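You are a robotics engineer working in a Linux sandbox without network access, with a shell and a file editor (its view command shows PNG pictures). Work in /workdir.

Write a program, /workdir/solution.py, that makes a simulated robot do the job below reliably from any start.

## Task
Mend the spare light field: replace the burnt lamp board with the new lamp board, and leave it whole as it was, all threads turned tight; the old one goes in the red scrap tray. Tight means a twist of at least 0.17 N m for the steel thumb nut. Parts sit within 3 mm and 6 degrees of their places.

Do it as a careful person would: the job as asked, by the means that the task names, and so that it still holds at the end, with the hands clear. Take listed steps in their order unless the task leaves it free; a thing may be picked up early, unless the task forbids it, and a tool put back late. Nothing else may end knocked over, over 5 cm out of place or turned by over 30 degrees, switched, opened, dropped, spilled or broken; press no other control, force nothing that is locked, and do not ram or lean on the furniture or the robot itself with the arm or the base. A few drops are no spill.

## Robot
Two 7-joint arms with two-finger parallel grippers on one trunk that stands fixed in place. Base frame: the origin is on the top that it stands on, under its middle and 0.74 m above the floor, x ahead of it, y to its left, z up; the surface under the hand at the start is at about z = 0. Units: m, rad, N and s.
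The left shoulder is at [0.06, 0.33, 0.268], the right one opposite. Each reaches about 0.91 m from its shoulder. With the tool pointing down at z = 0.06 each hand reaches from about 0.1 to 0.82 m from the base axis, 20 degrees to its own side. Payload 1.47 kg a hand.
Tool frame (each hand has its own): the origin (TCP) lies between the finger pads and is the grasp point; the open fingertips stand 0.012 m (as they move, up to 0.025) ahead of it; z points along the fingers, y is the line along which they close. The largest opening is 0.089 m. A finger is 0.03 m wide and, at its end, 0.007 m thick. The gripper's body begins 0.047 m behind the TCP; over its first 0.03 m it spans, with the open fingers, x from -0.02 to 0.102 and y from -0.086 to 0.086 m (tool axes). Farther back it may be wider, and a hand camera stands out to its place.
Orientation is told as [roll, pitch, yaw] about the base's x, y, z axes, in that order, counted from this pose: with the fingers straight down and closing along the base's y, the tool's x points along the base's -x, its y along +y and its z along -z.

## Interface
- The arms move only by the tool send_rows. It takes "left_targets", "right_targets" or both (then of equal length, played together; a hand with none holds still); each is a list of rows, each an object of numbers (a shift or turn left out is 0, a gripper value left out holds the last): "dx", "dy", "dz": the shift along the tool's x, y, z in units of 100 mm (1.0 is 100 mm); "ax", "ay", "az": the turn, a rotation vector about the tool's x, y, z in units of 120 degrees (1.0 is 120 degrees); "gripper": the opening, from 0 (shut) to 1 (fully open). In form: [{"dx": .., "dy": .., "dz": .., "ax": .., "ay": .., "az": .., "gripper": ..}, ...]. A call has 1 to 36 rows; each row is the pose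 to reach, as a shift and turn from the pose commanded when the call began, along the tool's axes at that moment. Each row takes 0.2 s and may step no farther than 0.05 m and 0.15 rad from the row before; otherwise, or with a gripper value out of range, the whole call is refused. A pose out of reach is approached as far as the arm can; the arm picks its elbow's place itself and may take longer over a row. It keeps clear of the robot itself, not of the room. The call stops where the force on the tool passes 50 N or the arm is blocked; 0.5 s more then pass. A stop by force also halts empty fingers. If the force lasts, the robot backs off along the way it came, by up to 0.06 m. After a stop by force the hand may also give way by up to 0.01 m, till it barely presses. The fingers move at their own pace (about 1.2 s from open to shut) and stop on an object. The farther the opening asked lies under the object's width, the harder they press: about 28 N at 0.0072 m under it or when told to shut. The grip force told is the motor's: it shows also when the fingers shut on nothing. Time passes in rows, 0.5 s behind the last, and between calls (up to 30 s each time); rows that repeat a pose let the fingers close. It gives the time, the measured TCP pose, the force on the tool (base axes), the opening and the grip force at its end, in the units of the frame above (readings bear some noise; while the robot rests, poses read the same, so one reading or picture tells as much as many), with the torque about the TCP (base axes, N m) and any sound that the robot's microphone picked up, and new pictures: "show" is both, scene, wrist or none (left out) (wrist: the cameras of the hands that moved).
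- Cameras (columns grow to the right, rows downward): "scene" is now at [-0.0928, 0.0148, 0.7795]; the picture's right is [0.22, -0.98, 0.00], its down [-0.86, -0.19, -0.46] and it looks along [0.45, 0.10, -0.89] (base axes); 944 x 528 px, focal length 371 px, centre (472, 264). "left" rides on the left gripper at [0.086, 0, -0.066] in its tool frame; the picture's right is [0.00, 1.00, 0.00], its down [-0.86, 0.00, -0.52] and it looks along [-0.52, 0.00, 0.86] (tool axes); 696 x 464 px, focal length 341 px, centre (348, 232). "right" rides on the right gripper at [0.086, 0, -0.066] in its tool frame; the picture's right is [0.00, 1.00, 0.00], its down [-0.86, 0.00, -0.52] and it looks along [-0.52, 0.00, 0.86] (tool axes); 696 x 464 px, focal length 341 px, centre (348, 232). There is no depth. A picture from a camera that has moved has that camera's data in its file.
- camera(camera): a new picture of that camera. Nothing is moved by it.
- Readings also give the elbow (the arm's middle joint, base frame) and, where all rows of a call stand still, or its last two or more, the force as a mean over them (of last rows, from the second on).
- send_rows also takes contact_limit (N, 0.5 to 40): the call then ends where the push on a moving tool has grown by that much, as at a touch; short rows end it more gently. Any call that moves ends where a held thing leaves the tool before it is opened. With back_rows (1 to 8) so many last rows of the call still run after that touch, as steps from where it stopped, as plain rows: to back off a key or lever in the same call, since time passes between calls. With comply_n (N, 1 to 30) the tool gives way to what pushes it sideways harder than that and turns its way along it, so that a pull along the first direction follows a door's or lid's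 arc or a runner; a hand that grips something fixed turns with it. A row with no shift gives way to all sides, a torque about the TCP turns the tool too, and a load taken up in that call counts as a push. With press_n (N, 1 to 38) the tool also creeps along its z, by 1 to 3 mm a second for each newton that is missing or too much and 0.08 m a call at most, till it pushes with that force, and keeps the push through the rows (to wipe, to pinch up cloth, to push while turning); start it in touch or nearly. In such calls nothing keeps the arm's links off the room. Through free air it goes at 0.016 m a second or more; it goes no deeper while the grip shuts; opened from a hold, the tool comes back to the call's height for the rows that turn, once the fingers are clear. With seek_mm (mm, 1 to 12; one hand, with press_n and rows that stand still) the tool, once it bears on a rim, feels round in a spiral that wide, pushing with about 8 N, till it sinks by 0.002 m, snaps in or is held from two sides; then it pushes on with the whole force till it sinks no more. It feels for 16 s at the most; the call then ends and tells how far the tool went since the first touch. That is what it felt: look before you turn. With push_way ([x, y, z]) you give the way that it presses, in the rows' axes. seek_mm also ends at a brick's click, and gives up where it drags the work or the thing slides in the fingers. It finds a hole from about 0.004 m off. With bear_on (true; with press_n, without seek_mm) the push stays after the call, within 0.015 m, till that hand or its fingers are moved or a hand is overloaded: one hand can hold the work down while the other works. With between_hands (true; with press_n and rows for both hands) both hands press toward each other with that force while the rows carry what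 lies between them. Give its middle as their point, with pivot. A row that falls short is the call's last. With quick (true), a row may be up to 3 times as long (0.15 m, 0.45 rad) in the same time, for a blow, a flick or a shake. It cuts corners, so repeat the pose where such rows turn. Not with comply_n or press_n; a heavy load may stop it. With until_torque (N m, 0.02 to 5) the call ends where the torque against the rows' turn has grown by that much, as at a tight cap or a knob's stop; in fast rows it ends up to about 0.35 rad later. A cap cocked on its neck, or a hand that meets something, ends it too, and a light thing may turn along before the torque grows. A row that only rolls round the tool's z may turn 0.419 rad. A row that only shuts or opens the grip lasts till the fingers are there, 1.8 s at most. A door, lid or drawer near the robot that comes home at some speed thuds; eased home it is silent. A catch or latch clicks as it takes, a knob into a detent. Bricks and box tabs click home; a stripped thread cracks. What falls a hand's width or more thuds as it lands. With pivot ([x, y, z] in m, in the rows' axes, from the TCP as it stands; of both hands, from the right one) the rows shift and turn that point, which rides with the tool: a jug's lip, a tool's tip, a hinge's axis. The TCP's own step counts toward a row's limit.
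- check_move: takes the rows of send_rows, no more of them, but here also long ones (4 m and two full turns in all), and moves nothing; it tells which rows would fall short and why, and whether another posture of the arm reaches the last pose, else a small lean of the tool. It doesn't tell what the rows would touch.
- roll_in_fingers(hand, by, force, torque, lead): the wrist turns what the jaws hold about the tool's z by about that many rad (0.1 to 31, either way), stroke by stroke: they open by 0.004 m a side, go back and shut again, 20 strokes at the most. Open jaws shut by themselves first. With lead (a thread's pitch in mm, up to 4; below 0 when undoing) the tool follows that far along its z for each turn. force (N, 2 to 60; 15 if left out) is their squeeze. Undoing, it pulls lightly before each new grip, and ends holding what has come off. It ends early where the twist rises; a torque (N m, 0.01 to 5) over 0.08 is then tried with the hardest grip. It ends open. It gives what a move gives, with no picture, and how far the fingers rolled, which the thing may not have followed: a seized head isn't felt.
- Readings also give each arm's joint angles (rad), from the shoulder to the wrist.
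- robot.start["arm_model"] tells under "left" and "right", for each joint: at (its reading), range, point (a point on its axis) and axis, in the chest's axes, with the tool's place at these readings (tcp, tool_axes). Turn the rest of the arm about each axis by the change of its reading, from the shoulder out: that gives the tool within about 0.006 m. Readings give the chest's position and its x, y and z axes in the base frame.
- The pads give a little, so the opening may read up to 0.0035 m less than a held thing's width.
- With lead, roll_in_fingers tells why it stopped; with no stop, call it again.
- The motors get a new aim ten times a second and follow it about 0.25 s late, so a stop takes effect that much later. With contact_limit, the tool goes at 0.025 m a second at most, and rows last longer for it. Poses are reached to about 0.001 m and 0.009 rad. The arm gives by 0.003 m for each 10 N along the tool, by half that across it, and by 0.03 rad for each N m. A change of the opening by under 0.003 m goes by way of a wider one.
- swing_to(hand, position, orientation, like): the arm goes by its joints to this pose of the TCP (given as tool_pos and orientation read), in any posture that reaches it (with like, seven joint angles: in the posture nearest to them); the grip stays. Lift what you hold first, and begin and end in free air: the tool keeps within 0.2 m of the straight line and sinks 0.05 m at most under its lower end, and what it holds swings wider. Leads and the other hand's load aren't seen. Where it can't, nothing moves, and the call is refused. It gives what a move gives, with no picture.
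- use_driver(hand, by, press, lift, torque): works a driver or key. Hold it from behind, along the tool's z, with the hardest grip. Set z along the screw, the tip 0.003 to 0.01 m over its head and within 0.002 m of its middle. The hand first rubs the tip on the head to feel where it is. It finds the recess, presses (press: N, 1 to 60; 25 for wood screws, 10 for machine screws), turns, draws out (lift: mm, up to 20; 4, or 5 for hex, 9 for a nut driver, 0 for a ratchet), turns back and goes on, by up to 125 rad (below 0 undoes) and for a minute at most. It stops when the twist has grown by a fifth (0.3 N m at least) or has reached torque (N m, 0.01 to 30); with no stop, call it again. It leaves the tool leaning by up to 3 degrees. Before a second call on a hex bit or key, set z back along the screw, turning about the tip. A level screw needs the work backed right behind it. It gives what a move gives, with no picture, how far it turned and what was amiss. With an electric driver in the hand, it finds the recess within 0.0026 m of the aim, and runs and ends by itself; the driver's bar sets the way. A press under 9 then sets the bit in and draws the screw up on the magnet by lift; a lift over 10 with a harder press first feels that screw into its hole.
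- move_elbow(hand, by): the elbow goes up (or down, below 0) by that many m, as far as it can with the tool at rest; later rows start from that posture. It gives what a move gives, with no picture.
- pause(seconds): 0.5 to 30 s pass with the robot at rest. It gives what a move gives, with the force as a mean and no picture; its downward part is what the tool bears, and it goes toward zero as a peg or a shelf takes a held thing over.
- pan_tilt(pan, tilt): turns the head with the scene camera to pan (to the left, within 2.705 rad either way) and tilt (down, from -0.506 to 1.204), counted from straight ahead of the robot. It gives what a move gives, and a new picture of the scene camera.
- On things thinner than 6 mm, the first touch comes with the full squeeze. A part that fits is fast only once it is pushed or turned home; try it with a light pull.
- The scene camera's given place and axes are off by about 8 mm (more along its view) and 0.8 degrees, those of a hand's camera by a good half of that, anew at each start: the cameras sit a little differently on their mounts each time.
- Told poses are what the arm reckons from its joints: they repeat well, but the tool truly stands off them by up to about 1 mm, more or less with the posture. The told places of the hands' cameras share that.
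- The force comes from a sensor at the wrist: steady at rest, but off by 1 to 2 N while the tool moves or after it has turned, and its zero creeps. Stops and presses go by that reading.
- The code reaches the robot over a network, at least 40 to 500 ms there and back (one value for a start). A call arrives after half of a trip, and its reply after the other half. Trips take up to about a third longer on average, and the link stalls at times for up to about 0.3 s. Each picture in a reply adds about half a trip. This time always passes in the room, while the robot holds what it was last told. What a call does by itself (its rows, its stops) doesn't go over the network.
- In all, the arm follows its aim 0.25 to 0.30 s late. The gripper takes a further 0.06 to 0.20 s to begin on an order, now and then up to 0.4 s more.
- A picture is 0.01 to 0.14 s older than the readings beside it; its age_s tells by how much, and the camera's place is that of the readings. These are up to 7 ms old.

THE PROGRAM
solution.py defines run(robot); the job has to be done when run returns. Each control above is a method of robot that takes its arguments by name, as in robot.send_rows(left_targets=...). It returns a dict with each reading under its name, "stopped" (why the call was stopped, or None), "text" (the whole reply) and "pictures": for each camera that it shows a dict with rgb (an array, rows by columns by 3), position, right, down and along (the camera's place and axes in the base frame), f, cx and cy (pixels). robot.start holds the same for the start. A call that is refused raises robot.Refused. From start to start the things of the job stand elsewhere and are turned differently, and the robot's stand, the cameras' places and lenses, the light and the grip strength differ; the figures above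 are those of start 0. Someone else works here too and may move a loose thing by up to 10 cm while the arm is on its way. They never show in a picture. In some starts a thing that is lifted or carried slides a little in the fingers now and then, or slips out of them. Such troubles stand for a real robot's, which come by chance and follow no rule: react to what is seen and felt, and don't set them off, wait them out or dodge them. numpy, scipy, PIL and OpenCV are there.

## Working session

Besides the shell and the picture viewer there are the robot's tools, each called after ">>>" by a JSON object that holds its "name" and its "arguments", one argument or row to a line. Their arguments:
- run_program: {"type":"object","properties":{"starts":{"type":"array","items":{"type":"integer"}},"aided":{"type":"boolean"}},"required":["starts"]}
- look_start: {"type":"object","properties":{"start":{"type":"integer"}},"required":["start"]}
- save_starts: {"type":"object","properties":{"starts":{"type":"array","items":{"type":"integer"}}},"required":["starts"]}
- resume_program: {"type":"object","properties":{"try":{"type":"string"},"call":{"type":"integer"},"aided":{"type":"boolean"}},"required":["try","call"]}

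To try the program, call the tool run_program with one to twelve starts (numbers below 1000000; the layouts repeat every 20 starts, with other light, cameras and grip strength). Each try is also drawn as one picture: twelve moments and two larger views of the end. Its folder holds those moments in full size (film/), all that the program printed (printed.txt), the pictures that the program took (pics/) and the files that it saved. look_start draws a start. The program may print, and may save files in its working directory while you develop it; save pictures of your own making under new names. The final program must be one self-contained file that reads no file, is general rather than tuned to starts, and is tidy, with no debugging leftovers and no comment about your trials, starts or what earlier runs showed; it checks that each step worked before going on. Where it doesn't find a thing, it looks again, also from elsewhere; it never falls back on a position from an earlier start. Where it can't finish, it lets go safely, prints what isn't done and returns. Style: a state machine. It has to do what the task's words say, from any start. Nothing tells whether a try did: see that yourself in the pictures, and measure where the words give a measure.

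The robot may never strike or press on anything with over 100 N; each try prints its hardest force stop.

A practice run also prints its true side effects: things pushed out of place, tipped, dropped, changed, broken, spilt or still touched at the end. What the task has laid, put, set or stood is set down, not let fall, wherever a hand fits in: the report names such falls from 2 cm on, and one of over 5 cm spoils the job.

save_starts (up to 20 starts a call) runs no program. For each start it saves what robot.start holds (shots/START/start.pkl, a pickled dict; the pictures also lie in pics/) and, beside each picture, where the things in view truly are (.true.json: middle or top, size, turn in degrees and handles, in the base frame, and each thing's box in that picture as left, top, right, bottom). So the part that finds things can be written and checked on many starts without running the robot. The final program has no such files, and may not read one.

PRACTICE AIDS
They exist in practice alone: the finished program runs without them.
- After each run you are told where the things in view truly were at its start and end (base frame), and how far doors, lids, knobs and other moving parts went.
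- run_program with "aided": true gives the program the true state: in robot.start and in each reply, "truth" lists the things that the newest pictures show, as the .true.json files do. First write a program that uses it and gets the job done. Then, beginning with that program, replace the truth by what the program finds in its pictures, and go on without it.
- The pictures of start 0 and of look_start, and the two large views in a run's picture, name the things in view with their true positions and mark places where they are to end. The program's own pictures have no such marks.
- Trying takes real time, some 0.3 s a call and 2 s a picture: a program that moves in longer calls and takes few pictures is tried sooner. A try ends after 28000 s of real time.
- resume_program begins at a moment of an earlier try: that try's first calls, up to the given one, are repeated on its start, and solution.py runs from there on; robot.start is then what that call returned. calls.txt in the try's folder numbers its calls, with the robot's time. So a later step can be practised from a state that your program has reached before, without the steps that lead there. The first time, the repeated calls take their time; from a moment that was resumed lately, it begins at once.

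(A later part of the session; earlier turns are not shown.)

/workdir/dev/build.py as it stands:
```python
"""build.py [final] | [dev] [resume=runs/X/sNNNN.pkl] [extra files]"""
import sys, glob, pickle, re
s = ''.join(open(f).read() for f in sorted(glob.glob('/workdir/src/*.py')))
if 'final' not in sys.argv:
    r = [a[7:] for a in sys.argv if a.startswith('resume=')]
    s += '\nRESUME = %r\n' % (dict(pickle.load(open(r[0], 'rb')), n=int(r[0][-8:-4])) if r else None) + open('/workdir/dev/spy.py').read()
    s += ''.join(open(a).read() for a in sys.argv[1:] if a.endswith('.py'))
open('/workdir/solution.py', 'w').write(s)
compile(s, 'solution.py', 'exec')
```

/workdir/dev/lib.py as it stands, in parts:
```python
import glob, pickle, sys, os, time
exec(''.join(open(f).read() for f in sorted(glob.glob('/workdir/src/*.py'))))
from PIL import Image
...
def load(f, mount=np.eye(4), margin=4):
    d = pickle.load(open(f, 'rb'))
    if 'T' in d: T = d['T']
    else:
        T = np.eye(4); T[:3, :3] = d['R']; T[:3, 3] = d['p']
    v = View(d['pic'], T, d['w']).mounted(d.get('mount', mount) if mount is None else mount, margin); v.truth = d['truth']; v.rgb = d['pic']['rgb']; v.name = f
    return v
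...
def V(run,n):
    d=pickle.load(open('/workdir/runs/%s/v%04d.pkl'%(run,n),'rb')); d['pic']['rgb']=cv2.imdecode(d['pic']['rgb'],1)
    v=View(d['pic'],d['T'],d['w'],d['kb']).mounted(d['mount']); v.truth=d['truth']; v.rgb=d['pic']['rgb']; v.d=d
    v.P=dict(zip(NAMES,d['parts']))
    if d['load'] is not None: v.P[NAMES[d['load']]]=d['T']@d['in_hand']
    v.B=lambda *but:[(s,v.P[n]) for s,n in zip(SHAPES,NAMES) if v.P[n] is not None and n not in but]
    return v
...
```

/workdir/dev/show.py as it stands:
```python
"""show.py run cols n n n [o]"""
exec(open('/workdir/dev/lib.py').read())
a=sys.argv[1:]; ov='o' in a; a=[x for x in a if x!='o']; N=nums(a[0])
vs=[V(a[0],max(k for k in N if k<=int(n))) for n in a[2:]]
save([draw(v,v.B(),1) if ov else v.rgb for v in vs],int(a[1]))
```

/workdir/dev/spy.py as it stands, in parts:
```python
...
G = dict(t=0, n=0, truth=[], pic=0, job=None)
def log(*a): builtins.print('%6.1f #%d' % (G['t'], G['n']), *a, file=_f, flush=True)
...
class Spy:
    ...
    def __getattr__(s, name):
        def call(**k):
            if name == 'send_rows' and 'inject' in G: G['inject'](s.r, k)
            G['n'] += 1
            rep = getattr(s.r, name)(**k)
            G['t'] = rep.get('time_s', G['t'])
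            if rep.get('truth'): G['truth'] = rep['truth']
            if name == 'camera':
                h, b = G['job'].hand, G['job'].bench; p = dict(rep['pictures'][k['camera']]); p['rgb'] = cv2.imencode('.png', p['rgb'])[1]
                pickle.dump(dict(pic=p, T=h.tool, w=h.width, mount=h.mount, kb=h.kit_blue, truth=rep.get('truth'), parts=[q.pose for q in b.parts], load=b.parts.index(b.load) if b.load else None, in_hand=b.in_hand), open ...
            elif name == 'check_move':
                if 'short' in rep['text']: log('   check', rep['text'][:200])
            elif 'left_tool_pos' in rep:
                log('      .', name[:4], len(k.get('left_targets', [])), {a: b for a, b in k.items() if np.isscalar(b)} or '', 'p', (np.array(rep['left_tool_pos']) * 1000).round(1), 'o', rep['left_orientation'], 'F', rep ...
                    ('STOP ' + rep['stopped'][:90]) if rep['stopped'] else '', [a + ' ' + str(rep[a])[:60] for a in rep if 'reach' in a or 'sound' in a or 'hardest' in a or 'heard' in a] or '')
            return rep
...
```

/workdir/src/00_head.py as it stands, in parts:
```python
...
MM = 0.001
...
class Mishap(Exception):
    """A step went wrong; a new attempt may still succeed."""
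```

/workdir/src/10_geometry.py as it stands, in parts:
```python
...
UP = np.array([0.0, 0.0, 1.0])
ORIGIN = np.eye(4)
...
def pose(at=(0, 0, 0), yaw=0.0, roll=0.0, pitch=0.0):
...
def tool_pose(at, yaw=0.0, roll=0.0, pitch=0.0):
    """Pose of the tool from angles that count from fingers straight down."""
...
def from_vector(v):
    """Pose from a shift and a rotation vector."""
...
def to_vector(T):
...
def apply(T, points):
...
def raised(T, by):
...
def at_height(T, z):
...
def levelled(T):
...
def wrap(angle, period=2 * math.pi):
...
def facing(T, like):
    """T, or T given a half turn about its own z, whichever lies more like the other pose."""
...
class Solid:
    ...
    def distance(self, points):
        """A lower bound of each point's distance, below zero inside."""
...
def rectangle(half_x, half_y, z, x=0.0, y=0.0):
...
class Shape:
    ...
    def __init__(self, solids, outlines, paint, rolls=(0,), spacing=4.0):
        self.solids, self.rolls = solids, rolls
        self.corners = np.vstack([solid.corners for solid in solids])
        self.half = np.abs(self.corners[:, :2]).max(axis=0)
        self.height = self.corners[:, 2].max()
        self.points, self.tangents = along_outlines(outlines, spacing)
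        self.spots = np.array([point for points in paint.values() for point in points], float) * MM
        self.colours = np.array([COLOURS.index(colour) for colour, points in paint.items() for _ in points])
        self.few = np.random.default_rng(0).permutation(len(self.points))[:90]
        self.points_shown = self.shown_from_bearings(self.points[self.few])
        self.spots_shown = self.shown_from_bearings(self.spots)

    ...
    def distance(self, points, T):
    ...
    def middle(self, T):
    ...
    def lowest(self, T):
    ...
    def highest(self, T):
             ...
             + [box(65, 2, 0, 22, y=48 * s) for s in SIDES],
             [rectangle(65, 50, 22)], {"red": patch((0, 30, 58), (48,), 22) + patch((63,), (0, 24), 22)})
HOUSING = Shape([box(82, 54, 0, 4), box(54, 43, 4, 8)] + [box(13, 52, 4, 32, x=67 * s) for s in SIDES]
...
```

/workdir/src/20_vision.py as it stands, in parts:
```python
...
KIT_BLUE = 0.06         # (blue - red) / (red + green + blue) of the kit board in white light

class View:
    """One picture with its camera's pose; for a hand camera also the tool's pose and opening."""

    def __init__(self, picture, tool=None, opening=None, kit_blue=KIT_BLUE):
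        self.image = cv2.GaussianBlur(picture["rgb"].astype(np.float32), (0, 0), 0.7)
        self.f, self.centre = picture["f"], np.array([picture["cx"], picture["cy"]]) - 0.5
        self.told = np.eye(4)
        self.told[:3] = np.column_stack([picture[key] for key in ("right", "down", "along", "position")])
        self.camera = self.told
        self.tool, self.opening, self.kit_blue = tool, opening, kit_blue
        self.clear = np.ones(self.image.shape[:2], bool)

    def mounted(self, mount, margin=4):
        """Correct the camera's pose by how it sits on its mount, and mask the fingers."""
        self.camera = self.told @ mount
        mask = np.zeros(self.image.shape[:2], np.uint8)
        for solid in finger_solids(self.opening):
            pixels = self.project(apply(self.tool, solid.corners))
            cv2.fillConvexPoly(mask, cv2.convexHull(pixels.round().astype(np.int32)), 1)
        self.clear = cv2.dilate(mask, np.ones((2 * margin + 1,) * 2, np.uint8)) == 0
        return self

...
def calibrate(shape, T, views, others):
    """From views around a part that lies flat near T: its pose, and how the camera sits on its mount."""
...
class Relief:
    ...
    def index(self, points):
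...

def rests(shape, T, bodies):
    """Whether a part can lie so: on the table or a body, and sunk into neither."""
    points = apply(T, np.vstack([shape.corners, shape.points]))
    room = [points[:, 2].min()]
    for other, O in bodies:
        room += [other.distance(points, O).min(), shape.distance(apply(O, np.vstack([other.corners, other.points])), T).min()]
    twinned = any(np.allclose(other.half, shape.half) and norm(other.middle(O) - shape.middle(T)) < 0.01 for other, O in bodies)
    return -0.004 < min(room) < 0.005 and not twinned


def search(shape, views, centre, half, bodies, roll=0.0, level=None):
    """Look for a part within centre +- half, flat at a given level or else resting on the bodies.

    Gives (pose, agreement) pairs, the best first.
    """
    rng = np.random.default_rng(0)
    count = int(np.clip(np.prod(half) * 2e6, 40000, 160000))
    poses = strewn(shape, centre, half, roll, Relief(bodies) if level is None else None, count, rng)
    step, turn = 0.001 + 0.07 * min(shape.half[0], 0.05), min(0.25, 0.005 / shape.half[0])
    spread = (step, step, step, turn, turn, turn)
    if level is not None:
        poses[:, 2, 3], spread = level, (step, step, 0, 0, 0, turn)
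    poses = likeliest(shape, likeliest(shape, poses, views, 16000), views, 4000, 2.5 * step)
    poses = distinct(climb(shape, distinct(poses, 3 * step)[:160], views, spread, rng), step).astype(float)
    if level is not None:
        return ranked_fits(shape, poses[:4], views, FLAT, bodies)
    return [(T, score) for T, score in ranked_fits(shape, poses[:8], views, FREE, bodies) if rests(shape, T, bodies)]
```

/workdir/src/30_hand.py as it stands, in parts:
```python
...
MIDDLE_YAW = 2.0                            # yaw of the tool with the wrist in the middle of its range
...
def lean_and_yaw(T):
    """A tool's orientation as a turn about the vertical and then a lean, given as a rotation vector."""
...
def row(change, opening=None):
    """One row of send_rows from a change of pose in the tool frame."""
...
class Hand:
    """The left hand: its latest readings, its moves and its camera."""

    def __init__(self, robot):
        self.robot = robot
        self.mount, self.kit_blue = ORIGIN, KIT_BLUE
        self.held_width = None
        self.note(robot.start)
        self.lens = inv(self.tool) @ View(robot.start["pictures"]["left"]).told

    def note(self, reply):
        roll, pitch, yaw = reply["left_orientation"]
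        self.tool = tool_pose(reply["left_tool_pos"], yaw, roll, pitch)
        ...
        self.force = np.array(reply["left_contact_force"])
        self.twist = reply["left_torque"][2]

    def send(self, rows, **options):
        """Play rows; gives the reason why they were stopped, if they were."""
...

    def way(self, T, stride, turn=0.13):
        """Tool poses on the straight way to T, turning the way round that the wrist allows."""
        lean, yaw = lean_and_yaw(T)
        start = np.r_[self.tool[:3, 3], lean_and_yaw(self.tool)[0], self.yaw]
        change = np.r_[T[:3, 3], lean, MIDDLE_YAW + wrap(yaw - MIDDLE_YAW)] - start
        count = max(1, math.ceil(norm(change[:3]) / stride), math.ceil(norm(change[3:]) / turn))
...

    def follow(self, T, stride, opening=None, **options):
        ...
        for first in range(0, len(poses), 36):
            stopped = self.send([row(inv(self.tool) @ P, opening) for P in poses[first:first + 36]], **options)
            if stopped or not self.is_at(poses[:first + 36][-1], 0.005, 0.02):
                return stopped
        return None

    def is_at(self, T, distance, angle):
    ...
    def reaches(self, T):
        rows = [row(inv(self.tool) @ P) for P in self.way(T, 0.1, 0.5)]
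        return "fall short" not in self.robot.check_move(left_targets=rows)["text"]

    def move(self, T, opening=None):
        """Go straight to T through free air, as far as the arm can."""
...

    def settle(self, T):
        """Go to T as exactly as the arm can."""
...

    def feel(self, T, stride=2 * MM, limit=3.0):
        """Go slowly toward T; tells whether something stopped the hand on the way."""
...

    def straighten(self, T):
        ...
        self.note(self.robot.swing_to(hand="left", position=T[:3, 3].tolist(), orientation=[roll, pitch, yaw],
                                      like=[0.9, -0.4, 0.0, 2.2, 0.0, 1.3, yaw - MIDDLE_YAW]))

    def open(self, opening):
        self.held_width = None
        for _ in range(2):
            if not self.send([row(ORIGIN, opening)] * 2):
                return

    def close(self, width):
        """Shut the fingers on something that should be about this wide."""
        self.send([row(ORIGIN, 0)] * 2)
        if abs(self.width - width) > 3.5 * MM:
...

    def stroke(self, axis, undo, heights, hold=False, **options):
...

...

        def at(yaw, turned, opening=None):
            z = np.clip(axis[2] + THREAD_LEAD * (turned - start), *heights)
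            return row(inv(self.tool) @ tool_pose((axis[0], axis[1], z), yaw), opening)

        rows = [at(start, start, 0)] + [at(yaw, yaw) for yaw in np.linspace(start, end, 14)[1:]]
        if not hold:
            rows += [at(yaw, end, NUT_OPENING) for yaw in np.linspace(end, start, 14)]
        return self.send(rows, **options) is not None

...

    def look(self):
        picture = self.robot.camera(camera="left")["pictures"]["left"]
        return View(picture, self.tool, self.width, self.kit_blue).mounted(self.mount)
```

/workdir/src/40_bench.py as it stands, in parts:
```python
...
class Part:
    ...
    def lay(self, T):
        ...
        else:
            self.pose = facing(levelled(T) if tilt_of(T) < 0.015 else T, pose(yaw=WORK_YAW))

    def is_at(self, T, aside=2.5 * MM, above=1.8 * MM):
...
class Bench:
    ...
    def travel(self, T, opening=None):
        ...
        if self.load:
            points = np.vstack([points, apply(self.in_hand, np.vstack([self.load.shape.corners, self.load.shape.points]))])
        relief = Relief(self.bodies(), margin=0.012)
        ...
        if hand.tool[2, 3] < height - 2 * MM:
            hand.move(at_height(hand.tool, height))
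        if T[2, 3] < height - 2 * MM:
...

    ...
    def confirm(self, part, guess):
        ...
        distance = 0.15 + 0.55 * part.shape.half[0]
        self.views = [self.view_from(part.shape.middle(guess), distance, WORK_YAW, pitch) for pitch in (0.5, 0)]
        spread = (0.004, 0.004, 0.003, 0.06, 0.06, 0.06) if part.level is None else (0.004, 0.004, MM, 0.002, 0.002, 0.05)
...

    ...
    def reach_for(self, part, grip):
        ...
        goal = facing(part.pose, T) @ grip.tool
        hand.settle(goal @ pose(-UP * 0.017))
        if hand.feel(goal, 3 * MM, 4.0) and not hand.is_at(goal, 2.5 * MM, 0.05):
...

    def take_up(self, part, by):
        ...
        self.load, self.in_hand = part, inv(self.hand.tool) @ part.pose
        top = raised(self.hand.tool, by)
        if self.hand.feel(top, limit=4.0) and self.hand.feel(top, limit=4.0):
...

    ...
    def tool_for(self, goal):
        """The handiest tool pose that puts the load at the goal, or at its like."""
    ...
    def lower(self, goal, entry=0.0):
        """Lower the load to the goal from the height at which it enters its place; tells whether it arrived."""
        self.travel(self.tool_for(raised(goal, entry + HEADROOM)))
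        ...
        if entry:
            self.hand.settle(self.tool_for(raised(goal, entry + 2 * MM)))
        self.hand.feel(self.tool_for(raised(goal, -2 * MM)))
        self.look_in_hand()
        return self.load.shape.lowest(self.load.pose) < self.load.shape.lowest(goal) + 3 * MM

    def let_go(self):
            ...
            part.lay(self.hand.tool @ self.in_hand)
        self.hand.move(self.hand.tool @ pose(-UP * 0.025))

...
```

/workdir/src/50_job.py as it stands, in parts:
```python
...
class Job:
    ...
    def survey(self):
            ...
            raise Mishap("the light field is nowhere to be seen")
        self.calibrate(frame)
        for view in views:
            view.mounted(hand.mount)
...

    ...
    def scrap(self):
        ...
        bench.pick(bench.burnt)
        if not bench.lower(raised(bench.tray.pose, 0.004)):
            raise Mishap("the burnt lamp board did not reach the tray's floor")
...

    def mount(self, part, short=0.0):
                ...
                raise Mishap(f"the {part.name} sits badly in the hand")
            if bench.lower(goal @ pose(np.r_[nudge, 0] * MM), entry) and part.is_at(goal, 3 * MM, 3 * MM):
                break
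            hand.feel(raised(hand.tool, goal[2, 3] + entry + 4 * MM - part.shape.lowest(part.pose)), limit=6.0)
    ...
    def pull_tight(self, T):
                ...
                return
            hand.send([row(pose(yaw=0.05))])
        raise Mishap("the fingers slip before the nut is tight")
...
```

```bash
cd /workdir; cat > dev/ed.py <<'E'
import glob
def sub(old, new, count=1):
    fs=[f for f in sorted(glob.glob('/workdir/src/*.py'))+['/workdir/dev/spy.py','/workdir/dev/lib.py'] if old in open(f).read()]
    assert len(fs)==1, (old, fs)
    s=open(fs[0]).read(); assert count==0 or s.count(old)==count, (old, s.count(old))
    open(fs[0],'w').write(s.replace(old,new))
def span(a, b, new):
    fs=[f for f in sorted(glob.glob('/workdir/src/*.py'))+['/workdir/dev/spy.py'] if a in open(f).read()]
    assert len(fs)==1, (a, fs)
    s=open(fs[0]).read(); assert s.count(a)==1, a
    i=s.index(a); j=s.index(b,i+1) if b else len(s)
    open(fs[0],'w').write(s[:i]+new+s[j:])
E
python - <<'E'
exec(open('dev/ed.py').read())
span('''class View:''','''    def mounted(''','''class View:
    """One picture with its camera's pose. A hand camera sits at lens in the frame of the tool."""

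    def __init__(self, picture, tool=None, lens=None, opening=None, kit_blue=KIT_BLUE):
        self.image = cv2.GaussianBlur(picture["rgb"].astype(np.float32), (0, 0), 0.7)
        self.f, self.centre = picture["f"], np.array([picture["cx"], picture["cy"]]) - 0.5
        self.told = self.camera = camera_pose(picture) if tool is None else tool @ lens
        self.tool, self.opening, self.kit_blue = tool, opening, kit_blue
        self.clear = np.ones(self.image.shape[:2], bool)

''')
sub('''

class View:''','''

def camera_pose(picture):
    T = np.eye(4)
    T[:3] = np.column_stack([picture[key] for key in ("right", "down", "along", "position")])
    return T


class View:''')
sub('''        self.note(robot.start)
        self.lens = inv(self.tool) @ View(robot.start["pictures"]["left"]).told
''','''        self.note(robot.start)
        self.aim = self.tool
        self.lens = inv(self.tool) @ camera_pose(robot.start["pictures"]["left"])
''')
sub('''    """The left hand: its latest readings, its moves and its camera."""''','''    """The left hand: its latest readings, its moves and its camera. tool is where it is, aim where it was sent."""''')
sub('''        self.twist = reply["left_torque"][2]
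''','''        self.twist = reply["left_torque"][2]
        self.pictures = reply.get("pictures")
''')
span('''    def send(self''','''    def way(''','''    def send(self, steps, **options):
        """Play (tool pose, opening) pairs as rows; gives the reason why they were stopped, if they were."""
        reply = self.robot.send_rows(left_targets=[row(inv(self.aim) @ T, opening) for T, opening in steps], **options)
        self.note(reply)
        self.aim = steps[-1][0] if not reply["stopped"] and self.is_at(steps[-1][0], 0.004, 0.03) else self.tool
        if self.held_width and ("left the tool" in str(reply["stopped"]) or self.width < 0.4 * self.held_width):
            self.held_width = None
            raise Mishap("the part slipped out of the fingers")
        return reply["stopped"]

''')
sub('''        start = np.r_[self.tool[:3, 3], lean_and_yaw(self.tool)[0], self.yaw]
''','''        lean_now, yaw_now = lean_and_yaw(self.aim)
        start = np.r_[self.aim[:3, 3], lean_now, self.yaw + wrap(yaw_now - self.yaw)]
''')
sub('''            stopped = self.send([row(inv(self.tool) @ P, opening) for P in poses[first:first + 36]], **options)
            if stopped or not self.is_at(poses[:first + 36][-1], 0.005, 0.02):
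''','''            stopped = self.send([(P, opening) for P in poses[first:first + 36]], **options)
            if self.aim is self.tool:
''')
sub("rows = [row(inv(self.tool) @ P) for P in self.way(T, 0.1, 0.5)]","rows = [row(inv(self.aim) @ P) for P in self.way(T, 0.1, 0.5)]")
span('''    def settle(''','''    def feel(''','''    def settle(self, T, run_up=0.0):
        """Go to T as exactly as the arm can, in three stages that each take out what the last one missed.

        With a run-up the stages come down from that far above, so that the joints keep their direction.
        """
        for height in (run_up, run_up / 2, 0):
            self.move(raised(T, height))
            if not self.is_at(raised(T, height), 3 * MM, 0.03):
                raise Mishap("the arm fell short of a pose")
            self.aim = self.aim @ from_vector(0.6 * to_vector(inv(self.aim) @ self.tool))

''')
sub('''yaw - MIDDLE_YAW]))
''','''yaw - MIDDLE_YAW]))
        self.aim = self.tool
''')
sub("if not self.send([row(ORIGIN, opening)] * 2):","if not self.send([(self.aim, opening)] * 2):")
sub("self.send([row(ORIGIN, 0)] * 2)","self.send([(self.aim, 0)] * 2)")
sub("return row(inv(self.tool) @ tool_pose((axis[0], axis[1], z), yaw), opening)","return tool_pose((axis[0], axis[1], z), yaw), opening")
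sub('''        rows = [at(start, start, 0)] + [at(yaw, yaw) for yaw in np.linspace(start, end, 14)[1:]]
        if not hold:
            rows += [at(yaw, end, NUT_OPENING) for yaw in np.linspace(end, start, 14)]
        return self.send(rows, **options) is not None''','''        steps = [at(start, start, 0)] + [at(yaw, yaw) for yaw in np.linspace(start, end, 14)[1:]]
        if not hold:
            steps += [at(yaw, end, NUT_OPENING) for yaw in np.linspace(end, start, 14)]
        return self.send(steps, **options) is not None''')
span('''    def look(self):''',None,'''    def look(self):
        self.send([(self.aim, None)], show="wrist")
        return View(self.pictures["left"], self.tool, self.lens, self.width, self.kit_blue).mounted(self.mount)
''')
sub("hand.send([row(pose(yaw=0.05))])","hand.send([(hand.aim @ pose(yaw=0.05), None)])")
sub("hand.move(at_height(hand.tool, height))","hand.move(at_height(hand.aim, height))")
sub("hand.settle(goal @ pose(-UP * 0.017))","hand.settle(goal @ pose(-UP * 0.016), 6 * MM)")
sub("top = raised(self.hand.tool, by)","top = raised(self.hand.aim, by)")
sub("self.hand.settle(self.tool_for(raised(goal, entry + 2 * MM)))","self.hand.settle(self.tool_for(raised(goal, entry + 3 * MM)), 6 * MM)")
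sub("self.hand.move(self.hand.tool @ pose(-UP * 0.025))","self.hand.move(self.hand.aim @ pose(-UP * 0.025))")
sub("for pitch in (0.5, 0)]","for pitch in (0.34, -0.12)]")
span('''def rests(''','''def search(''','''def rests(shape, T, bodies):
    """Whether a part can lie so: touching the table or a body, sunk into neither, and not where its like is."""
    points = apply(T, shape.surface)
    sunk = min([points[:, 2].min()] + [other.distance(points, P).min() for other, P in bodies])
    apart = min([sunk] + [shape.distance(apply(P, other.surface), T).min() for other, P in bodies])
    likes = [other.middle(P) for other, P in bodies if np.allclose(other.half, shape.half)]
    return sunk > -0.004 and apart < 0.005 and all(norm(like - shape.middle(T)) > 0.012 for like in likes)


''')
sub('''        self.spots = np.array([point''','''        self.surface = np.vstack([self.corners, self.points])
        self.spots = np.array([point''')
sub("apply(self.in_hand, np.vstack([self.load.shape.corners, self.load.shape.points]))","apply(self.in_hand, self.load.shape.surface)")
sub("[rectangle(65, 50, 22)]","[rectangle(64.5, 49.5, 21)]")
sub('''        else:
            self.pose = facing(levelled(T) if''','''        else:
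            T = T if self.level is None else at_height(levelled(T), self.level)
            self.pose = facing(levelled(T) if''')
sub("        self.calibrate(frame)\n","        self.calibrate(at_height(levelled(frame), level))\n")
sub('''tells whether it arrived."""''','''gives how far short it stays."""''')
sub("return self.load.shape.lowest(self.load.pose) < self.load.shape.lowest(goal) + 3 * MM","return self.load.shape.highest(self.load.pose) - self.load.shape.highest(goal)")
sub("if not bench.lower(raised(bench.tray.pose, 0.004)):","if bench.lower(raised(bench.tray.pose, 0.004)) > 5 * MM:")
sub('''            if bench.lower(goal @ pose(np.r_[nudge, 0] * MM), entry) and part.is_at(goal, 3 * MM, 3 * MM):''','''            bench.lower(goal @ pose(np.r_[nudge, 0] * MM), entry)
            if part.is_at(goal, 3 * MM, 3 * MM):''')
span("            if name == 'camera':","            elif name == 'check_move'","""            if 'left' in (rep.get('pictures') or {}):
                h, b = G['job'].hand, G['job'].bench; p = dict(rep['pictures']['left']); p['rgb'] = cv2.imencode('.png', p['rgb'])[1]; o = rep['left_orientation']
                pickle.dump(dict(pic=p, T=tool_pose(rep['left_tool_pos'], o[2], o[0], o[1]), lens=h.lens, w=rep['left_grip_width'], mount=h.mount, kb=h.kit_blue, truth=rep.get('truth'), parts=[q.pose for q in b.parts], load=b.parts.index(b.load) if b.load else None, in_hand=b.in_hand), open('v%04d.pkl' % G['n'], 'wb'))
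""")
sub("            elif name == 'check_move'","            if name == 'check_move'")
sub("v=View(d['pic'],d['T'],d['w'],d['kb'])","v=View(d['pic'],d['T'],d['lens'],d['w'],d['kb'])")
sub("v = View(d['pic'], T, d['w'])","v = View(d['pic'], T, inv(T) @ camera_pose(d['pic']), d['w'])")
E
python dev/build.py dev
```

```text
(no output)
```

>>> {"name": "run_program", "arguments": {
  "starts": [0,2,3,10],
  "aided": true
}}

```text
start 0: the program ran to its end; ended at 460 s after 210 calls; force stops 0; side effects: none; picture: runs/011_start0/film.png
truly, at the start (base frame, m): light field housing middle [0.238, 0.045, 0.036], turned -90.0 degrees; new lamp board middle [0.394, 0.263, 0.018], turned -56.0 degrees; opal pane middle [0.238, 0.045, 0.049], turned -90.0 degrees; wooden field frame middle [0.238, 0.045, 0.054], turned -90.0 degrees; steel thumb nut middle [0.238, 0.113, 0.057], turned -90.0 degrees; steel thumb nut middle [0.238, -0.023, 0.057], turned -90.0 degrees; scrap tray top [0.225, -0.155, 0.013], turned 90.0 degrees; light field leaflet middle [0.573, 0.098, 0.133], turned -90.0 degrees; red scrap tray middle [0.225, -0.155, 0.02], turned -90.0 degrees; repair kit board middle [0.3, 0.045, 0.005], turned -90.0 degrees
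truly, at the end (base frame, m): light field housing middle [0.238, 0.045, 0.036], turned -90.0 degrees; new lamp board middle [0.394, 0.263, 0.018], turned -56.0 degrees; opal pane middle [0.238, 0.045, 0.049], turned -90.0 degrees; wooden field frame middle [0.238, 0.045, 0.054], turned -90.0 degrees; steel thumb nut middle [0.238, 0.113, 0.057], turned -90.0 degrees; steel thumb nut middle [0.238, -0.023, 0.057], turned -90.0 degrees; scrap tray top [0.225, -0.155, 0.013], turned 90.0 degrees; repair kit board middle [0.3, 0.045, 0.005], turned -90.0 degrees; light field leaflet middle [0.573, 0.098, 0.133], turned -90.0 degrees; red scrap tray middle [0.225, -0.155, 0.02], turned -90.0 degrees
Could not find the light field and the kit yet: the scrap tray is nowhere to be seen
Could not find the light field and the kit yet: the scrap tray is nowhere to be seen
Could not find the light field and the kit yet: the scrap tray is nowhere to be seen
Could not find the light field and the kit yet: the scrap tray is nowhere to be seen
Could not find the light field and the kit yet: the scrap tray is nowhere to be seen
Could not find the light field and the kit yet: the scrap tray is nowhere to be seen
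Not done: find the light field and the kit; undo the first thumb nut; undo the second thumb nut; take off the frame; take off the pane; lay the burnt lamp board in the scrap tray; fit the new lamp board; put the pane back; put the frame back; turn the first thumb nut tight; turn the second thumb nut tight; check the finished work

start 2: the program ran to its end; ended at 422 s after 210 calls; force stops 0; side effects: none; picture: runs/011_start2/film.png
truly, at the start (base frame, m): light field housing middle [0.288, -0.005, 0.036], turned -90.0 degrees; new lamp board middle [0.449, 0.28, 0.017], turned 98.0 degrees; opal pane middle [0.288, -0.005, 0.049], turned -90.0 degrees; wooden field frame middle [0.288, -0.005, 0.054], turned -90.0 degrees; steel thumb nut middle [0.288, 0.063, 0.057], turned -90.0 degrees; steel thumb nut middle [0.288, -0.073, 0.057], turned -90.0 degrees; scrap tray top [0.275, -0.205, 0.013], turned 90.0 degrees; repair kit board middle [0.35, -0.005, 0.005], turned -90.0 degrees; light field leaflet middle [0.617, -0.062, 0.133], turned -88.0 degrees; red scrap tray middle [0.275, -0.205, 0.02], turned -90.0 degrees
truly, at the end (base frame, m): light field housing middle [0.288, -0.005, 0.036], turned -90.0 degrees; new lamp board middle [0.449, 0.28, 0.017], turned 98.0 degrees; opal pane middle [0.288, -0.005, 0.049], turned -90.0 degrees; wooden field frame middle [0.288, -0.005, 0.054], turned -90.0 degrees; steel thumb nut middle [0.288, 0.063, 0.057], turned -90.0 degrees; steel thumb nut middle [0.288, -0.073, 0.057], turned -90.0 degrees; scrap tray top [0.275, -0.205, 0.013], turned 90.0 degrees; repair kit board middle [0.35, -0.005, 0.005], turned -90.0 degrees; light field leaflet middle [0.617, -0.062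, 0.133], turned -88.0 degrees; red scrap tray middle [0.275, -0.205, 0.02], turned -90.0 degrees
Could not find the light field and the kit yet: the scrap tray is nowhere to be seen
Could not find the light field and the kit yet: the scrap tray is nowhere to be seen
Could not find the light field and the kit yet: the scrap tray is nowhere to be seen
Could not find the light field and the kit yet: the scrap tray is nowhere to be seen
Could not find the light field and the kit yet: the scrap tray is nowhere to be seen
Could not find the light field and the kit yet: the scrap tray is nowhere to be seen
Not done: find the light field and the kit; undo the first thumb nut; undo the second thumb nut; take off the frame; take off the pane; lay the burnt lamp board in the scrap tray; fit the new lamp board; put the pane back; put the frame back; turn the first thumb nut tight; turn the second thumb nut tight; check the finished work

start 3: the program ran to its end; ended at 458 s after 210 calls; force stops 0; side effects: none; picture: runs/011_start3/film.png
truly, at the start (base frame, m): light field housing middle [0.238, 0.045, 0.036], turned -90.0 degrees; new lamp board middle [0.388, 0.141, 0.018], turned 165.0 degrees; opal pane middle [0.238, 0.045, 0.049], turned -90.0 degrees; wooden field frame middle [0.238, 0.045, 0.054], turned -90.0 degrees; steel thumb nut middle [0.238, 0.113, 0.057], turned -90.0 degrees; steel thumb nut middle [0.238, -0.023, 0.057], turned -90.0 degrees; scrap tray top [0.225, -0.155, 0.013], turned 90.0 degrees; light field leaflet middle [0.565, 0.053, 0.133], turned -89.0 degrees; red scrap tray middle [0.225, -0.155, 0.02], turned -90.0 degrees; repair kit board middle [0.3, 0.045, 0.005], turned -90.0 degrees
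truly, at the end (base frame, m): light field housing middle [0.238, 0.045, 0.036], turned -90.0 degrees; new lamp board middle [0.388, 0.141, 0.018], turned 165.0 degrees; opal pane middle [0.238, 0.045, 0.049], turned -90.0 degrees; wooden field frame middle [0.238, 0.045, 0.054], turned -90.0 degrees; steel thumb nut middle [0.238, 0.113, 0.057], turned -90.0 degrees; steel thumb nut middle [0.238, -0.023, 0.057], turned -90.0 degrees; scrap tray top [0.225, -0.155, 0.013], turned 90.0 degrees; repair kit board middle [0.3, 0.045, 0.005], turned -90.0 degrees; light field leaflet middle [0.565, 0.053, 0.133], turned -89.0 degrees; red scrap tray middle [0.225, -0.155, 0.02], turned -90.0 degrees
Could not find the light field and the kit yet: the scrap tray is nowhere to be seen
Could not find the light field and the kit yet: the scrap tray is nowhere to be seen
Could not find the light field and the kit yet: the scrap tray is nowhere to be seen
Could not find the light field and the kit yet: the scrap tray is nowhere to be seen
Could not find the light field and the kit yet: the scrap tray is nowhere to be seen
Could not find the light field and the kit yet: the scrap tray is nowhere to be seen
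Not done: find the light field and the kit; undo the first thumb nut; undo the second thumb nut; take off the frame; take off the pane; lay the burnt lamp board in the scrap tray; fit the new lamp board; put the pane back; put the frame back; turn the first thumb nut tight; turn the second thumb nut tight; check the finished work

start 10: the program ran to its end; ended at 452 s after 210 calls; force stops 0; side effects: none; picture: runs/011_start10/film.png
truly, at the start (base frame, m): light field housing middle [0.288, -0.055, 0.036], turned -90.0 degrees; new lamp board middle [0.44, 0.172, 0.018], turned -23.0 degrees; opal pane middle [0.288, -0.055, 0.049], turned -90.0 degrees; wooden field frame middle [0.288, -0.055, 0.054], turned -90.0 degrees; steel thumb nut middle [0.288, 0.013, 0.057], turned -90.0 degrees; steel thumb nut middle [0.288, -0.123, 0.057], turned -90.0 degrees; scrap tray top [0.275, -0.255, 0.013], turned 90.0 degrees; red scrap tray middle [0.275, -0.255, 0.02], turned -90.0 degrees; light field leaflet middle [0.613, -0.01, 0.133], turned -90.0 degrees; repair kit board middle [0.35, -0.055, 0.005], turned -90.0 degrees
truly, at the end (base frame, m): light field housing middle [0.288, -0.055, 0.036], turned -90.0 degrees; new lamp board middle [0.44, 0.172, 0.018], turned -23.0 degrees; opal pane middle [0.288, -0.055, 0.049], turned -90.0 degrees; wooden field frame middle [0.288, -0.055, 0.054], turned -90.0 degrees; steel thumb nut middle [0.288, 0.013, 0.057], turned -90.0 degrees; steel thumb nut middle [0.288, -0.123, 0.057], turned -90.0 degrees; scrap tray top [0.275, -0.255, 0.013], turned 90.0 degrees; repair kit board middle [0.35, -0.055, 0.005], turned -90.0 degrees; light field leaflet middle [0.613, -0.01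, 0.133], turned -90.0 degrees; red scrap tray middle [0.275, -0.255, 0.02], turned -90.0 degrees
Could not find the light field and the kit yet: the scrap tray is nowhere to be seen
Could not find the light field and the kit yet: the scrap tray is nowhere to be seen
Could not find the light field and the kit yet: the scrap tray is nowhere to be seen
Could not find the light field and the kit yet: the scrap tray is nowhere to be seen
Could not find the light field and the kit yet: the scrap tray is nowhere to be seen
Could not find the light field and the kit yet: the scrap tray is nowhere to be seen
Not done: find the light field and the kit; undo the first thumb nut; undo the second thumb nut; take off the frame; take off the pane; lay the burnt lamp board in the scrap tray; fit the new lamp board; put the pane back; put the frame back; turn the first thumb nut tight; turn the second thumb nut tight; check the finished work
```

```bash
cd /workdir; for s in 0 2 3 10; do grep -v '      \. ' runs/011_start$s/log.txt | grep -v refine1| sed -n 4,9p | cut -c1-200; done;  grep calib runs/011_start3/log.txt | cut -c1-200; python dev/show.py 011_start0 2 21 23
```

```text
  38.9 #19    calib field frame [237.3  45.2  54. ] y90.1 t0.1 ERR [-0.7  0.2 -0. ] y-90.0 t0 [ -0.84  -1.73  -2.45   1.55   0.78 -10.68] [0.75 0.83 0.79 0.78 0.77]
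  38.9 #19    search kit ['kit [300.   45.1   3.4] y90.2 t0.1 ERR [-0.   0.1 -1.6] y-90.0 t0 q0.72']
  38.9 #19    search red scrap ['red scrap [ 225.7 -153.6   20. ] y-90.4 t0.0 ERR [ 0.7  1.4 -0. ] y-90.0 t0 q0.00', 'red scrap [ 224.5 -154.6   20. ] y90.6 t0.0 ERR [-0.5  0.4 -0. ] y-90.0 t0 q0.00']
  58.6 #25    search red scrap ['red scrap [ 224.5 -154.6   20. ] y90.6 t0.0 ERR [-0.5  0.4 -0. ] y-90.0 t0 q0.00', 'red scrap [ 225.2 -154.2   20. ] y-90.0 t0.0 ERR [ 0.2  0.8 -0. ] y-90.0 t0 q0.00']
  71.4 #31    search red scrap ['red scrap [ 226.5 -155.8   20. ] y89.9 t0.0 ERR [ 1.5 -0.8 -0. ] y-90.0 t0 q0.00', 'red scrap [ 248.3 -155.8   20. ] y88.9 t0.0 ERR [23.3 -0.8 -0. ] y-90.0 t0 q0.00']
  71.4 #31 PRINT Could not find the light field and the kit yet: the scrap tray is nowhere to be seen
  35.9 #19    calib field frame [287.2  -5.   54. ] y-89.9 t0.1 ERR [-0.8 -0.  -0. ] y-90.0 t0 [-2.92  2.62 -3.64 -5.92  1.38 -4.43] [0.77 0.81 0.82 0.75 0.8 ]
  35.9 #19    search kit ['kit [349.2  -5.4   2.8] y90.0 t0.1 ERR [-0.8 -0.4 -2.2] y-90.0 t0 q0.69']
  35.9 #19    search red scrap ['red scrap [ 274.2 -206.    20. ] y-89.3 t0.0 ERR [-0.8 -1.  -0. ] y-90.0 t0 q0.00', 'red scrap [ 275.7 -205.8   20. ] y90.1 t0.0 ERR [ 0.7 -0.8 -0. ] y-90.0 t0 q0.00']
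  54.5 #25    search red scrap ['red scrap [ 273.9 -204.6   20. ] y89.5 t0.0 ERR [-1.1  0.4 -0. ] y-90.0 t0 q0.00', 'red scrap [ 275.6 -205.8   20. ] y-90.2 t0.0 ERR [ 0.6 -0.8 -0. ] y-90.0 t0 q0.00']
  67.6 #31    search red scrap ['red scrap [ 275.6 -205.8   20. ] y-90.2 t0.0 ERR [ 0.6 -0.8 -0. ] y-90.0 t0 q0.00', 'red scrap [ 274.4 -204.8   20. ] y-90.7 t0.0 ERR [-0.6  0.2 -0. ] y-90.0 t0 q0.00'
  67.6 #31 PRINT Could not find the light field and the kit yet: the scrap tray is nowhere to be seen
  38.9 #19    calib field frame [238.6  45.4  54. ] y-89.6 t0.0 ERR [ 0.6  0.4 -0. ] y-90.0 t0 [ 0.84  1.51 -1.08 -3.34 -7.19  3.65] [0.78 0.79 0.76 0.74 0.76]
  38.9 #19    search kit ['kit [299.6  44.5   3. ] y90.4 t0.1 ERR [-0.4 -0.5 -2. ] y-90.0 t0 q0.75', 'kit [303.5  44.5   3. ] y90.2 t0.1 ERR [ 3.5 -0.5 -2. ] y-90.0 t0 q0.62']
  38.9 #19    search red scrap ['red scrap [ 227.2 -155.9   20. ] y-89.8 t0.0 ERR [ 2.2 -0.9 -0. ] y-90.0 t0 q0.00', 'red scrap [ 212.  -141.2   20. ] y175.4 t0.0 ERR [-13.   13.8  -0. ] y-90.0 t0 q0.
  60.2 #25    search red scrap ['red scrap [ 227.2 -155.9   20. ] y-89.8 t0.0 ERR [ 2.2 -0.9 -0. ] y-90.0 t0 q0.00', 'red scrap [ 228.1 -152.8   20. ] y-89.4 t0.0 ERR [ 3.1  2.2 -0. ] y-90.0 t0 q0.00'
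  74.4 #31    search red scrap ['red scrap [ 229.7 -156.1   20. ] y-89.7 t0.0 ERR [ 4.7 -1.1 -0. ] y-90.0 t0 q0.00', 'red scrap [ 227.6 -156.2   20. ] y-90.0 t0.0 ERR [ 2.6 -1.2 -0. ] y-90.0 t0 q0.00'
  74.4 #31 PRINT Could not find the light field and the kit yet: the scrap tray is nowhere to be seen
  38.9 #19    calib field frame [287.9 -54.3  54. ] y89.9 t0.1 ERR [-0.1  0.7 -0. ] y-90.0 t0 [-0.71 -1.72  0.48  5.56  4.53 -4.51] [0.76 0.81 0.77 0.79 0.79]
  38.9 #19    search kit ['kit [350.3 -54.1   3.1] y90.0 t0.1 ERR [ 0.3  0.9 -1.9] y-90.0 t0 q0.71']
  38.9 #19    search red scrap ['red scrap [ 274.9 -253.2   20. ] y89.5 t0.0 ERR [-0.1  1.8 -0. ] y-90.0 t0 q0.00', 'red scrap [ 274.5 -251.3   20. ] y90.5 t0.0 ERR [-0.5  3.7 -0. ] y-90.0 t0 q0.00']
  58.8 #25    search red scrap ['red scrap [ 274.9 -253.2   20. ] y89.5 t0.0 ERR [-0.1  1.8 -0. ] y-90.0 t0 q0.00', 'red scrap [ 274.5 -253.9   20. ] y88.6 t0.0 ERR [-0.5  1.1 -0. ] y-90.0 t0 q0.00']
  72.9 #31    search red scrap ['red scrap [ 276.9 -254.4   20. ] y89.9 t0.0 ERR [ 1.9  0.6 -0. ] y-90.0 t0 q0.00', 'red scrap [ 275.5 -263.    20. ] y-90.0 t0.0 ERR [ 0.5 -8.  -0. ] y-90.0 t0 q0.00']
  72.9 #31 PRINT Could not find the light field and the kit yet: the scrap tray is nowhere to be seen
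  38.9 #19    calib field frame [238.6  45.4  54. ] y-89.6 t0.0 ERR [ 0.6  0.4 -0. ] y-90.0 t0 [ 0.84  1.51 -1.08 -3.34 -7.19  3.65] [0.78 0.79 0.76 0.74 0.76]
 114.8 #54    calib field frame [238.7  45.3  54. ] y90.2 t0.0 ERR [ 0.7  0.3 -0. ] y-90.0 t0 [ 1.25  1.56 -1.15 -3.35 -8.98  6.37] [0.74 0.75 0.73 0.73 0.74]
 189.7 #89    calib field frame [238.8  45.3  54. ] y90.4 t0.0 ERR [ 0.8  0.3 -0. ] y-90.0 t0 [ 0.56  1.49 -1.14 -3.42 -5.2   4.19] [0.78 0.79 0.75 0.73 0.75]
 264.9 #124    calib field frame [238.7  45.3  54. ] y-89.7 t0.0 ERR [ 0.7  0.3 -0. ] y-90.0 t0 [ 0.77  1.48 -1.26 -3.37 -6.95  6.64] [0.8  0.79 0.75 0.73 0.76]
 340.3 #159    calib field frame [238.6  45.3  54. ] y90.0 t0.1 ERR [ 0.6  0.3 -0. ] y-90.0 t0 [ 1.04  1.61 -1.23 -3.11 -7.66 11.22] [0.77 0.8  0.75 0.74 0.74]
 416.2 #194    calib field frame [238.7  45.1  54. ] y-89.8 t0.1 ERR [ 0.7  0.1 -0. ] y-90.0 t0 [ 0.73  1.62 -1.21 -2.81 -6.72  9.01] [0.77 0.7  0.75 0.74 0.75]
```

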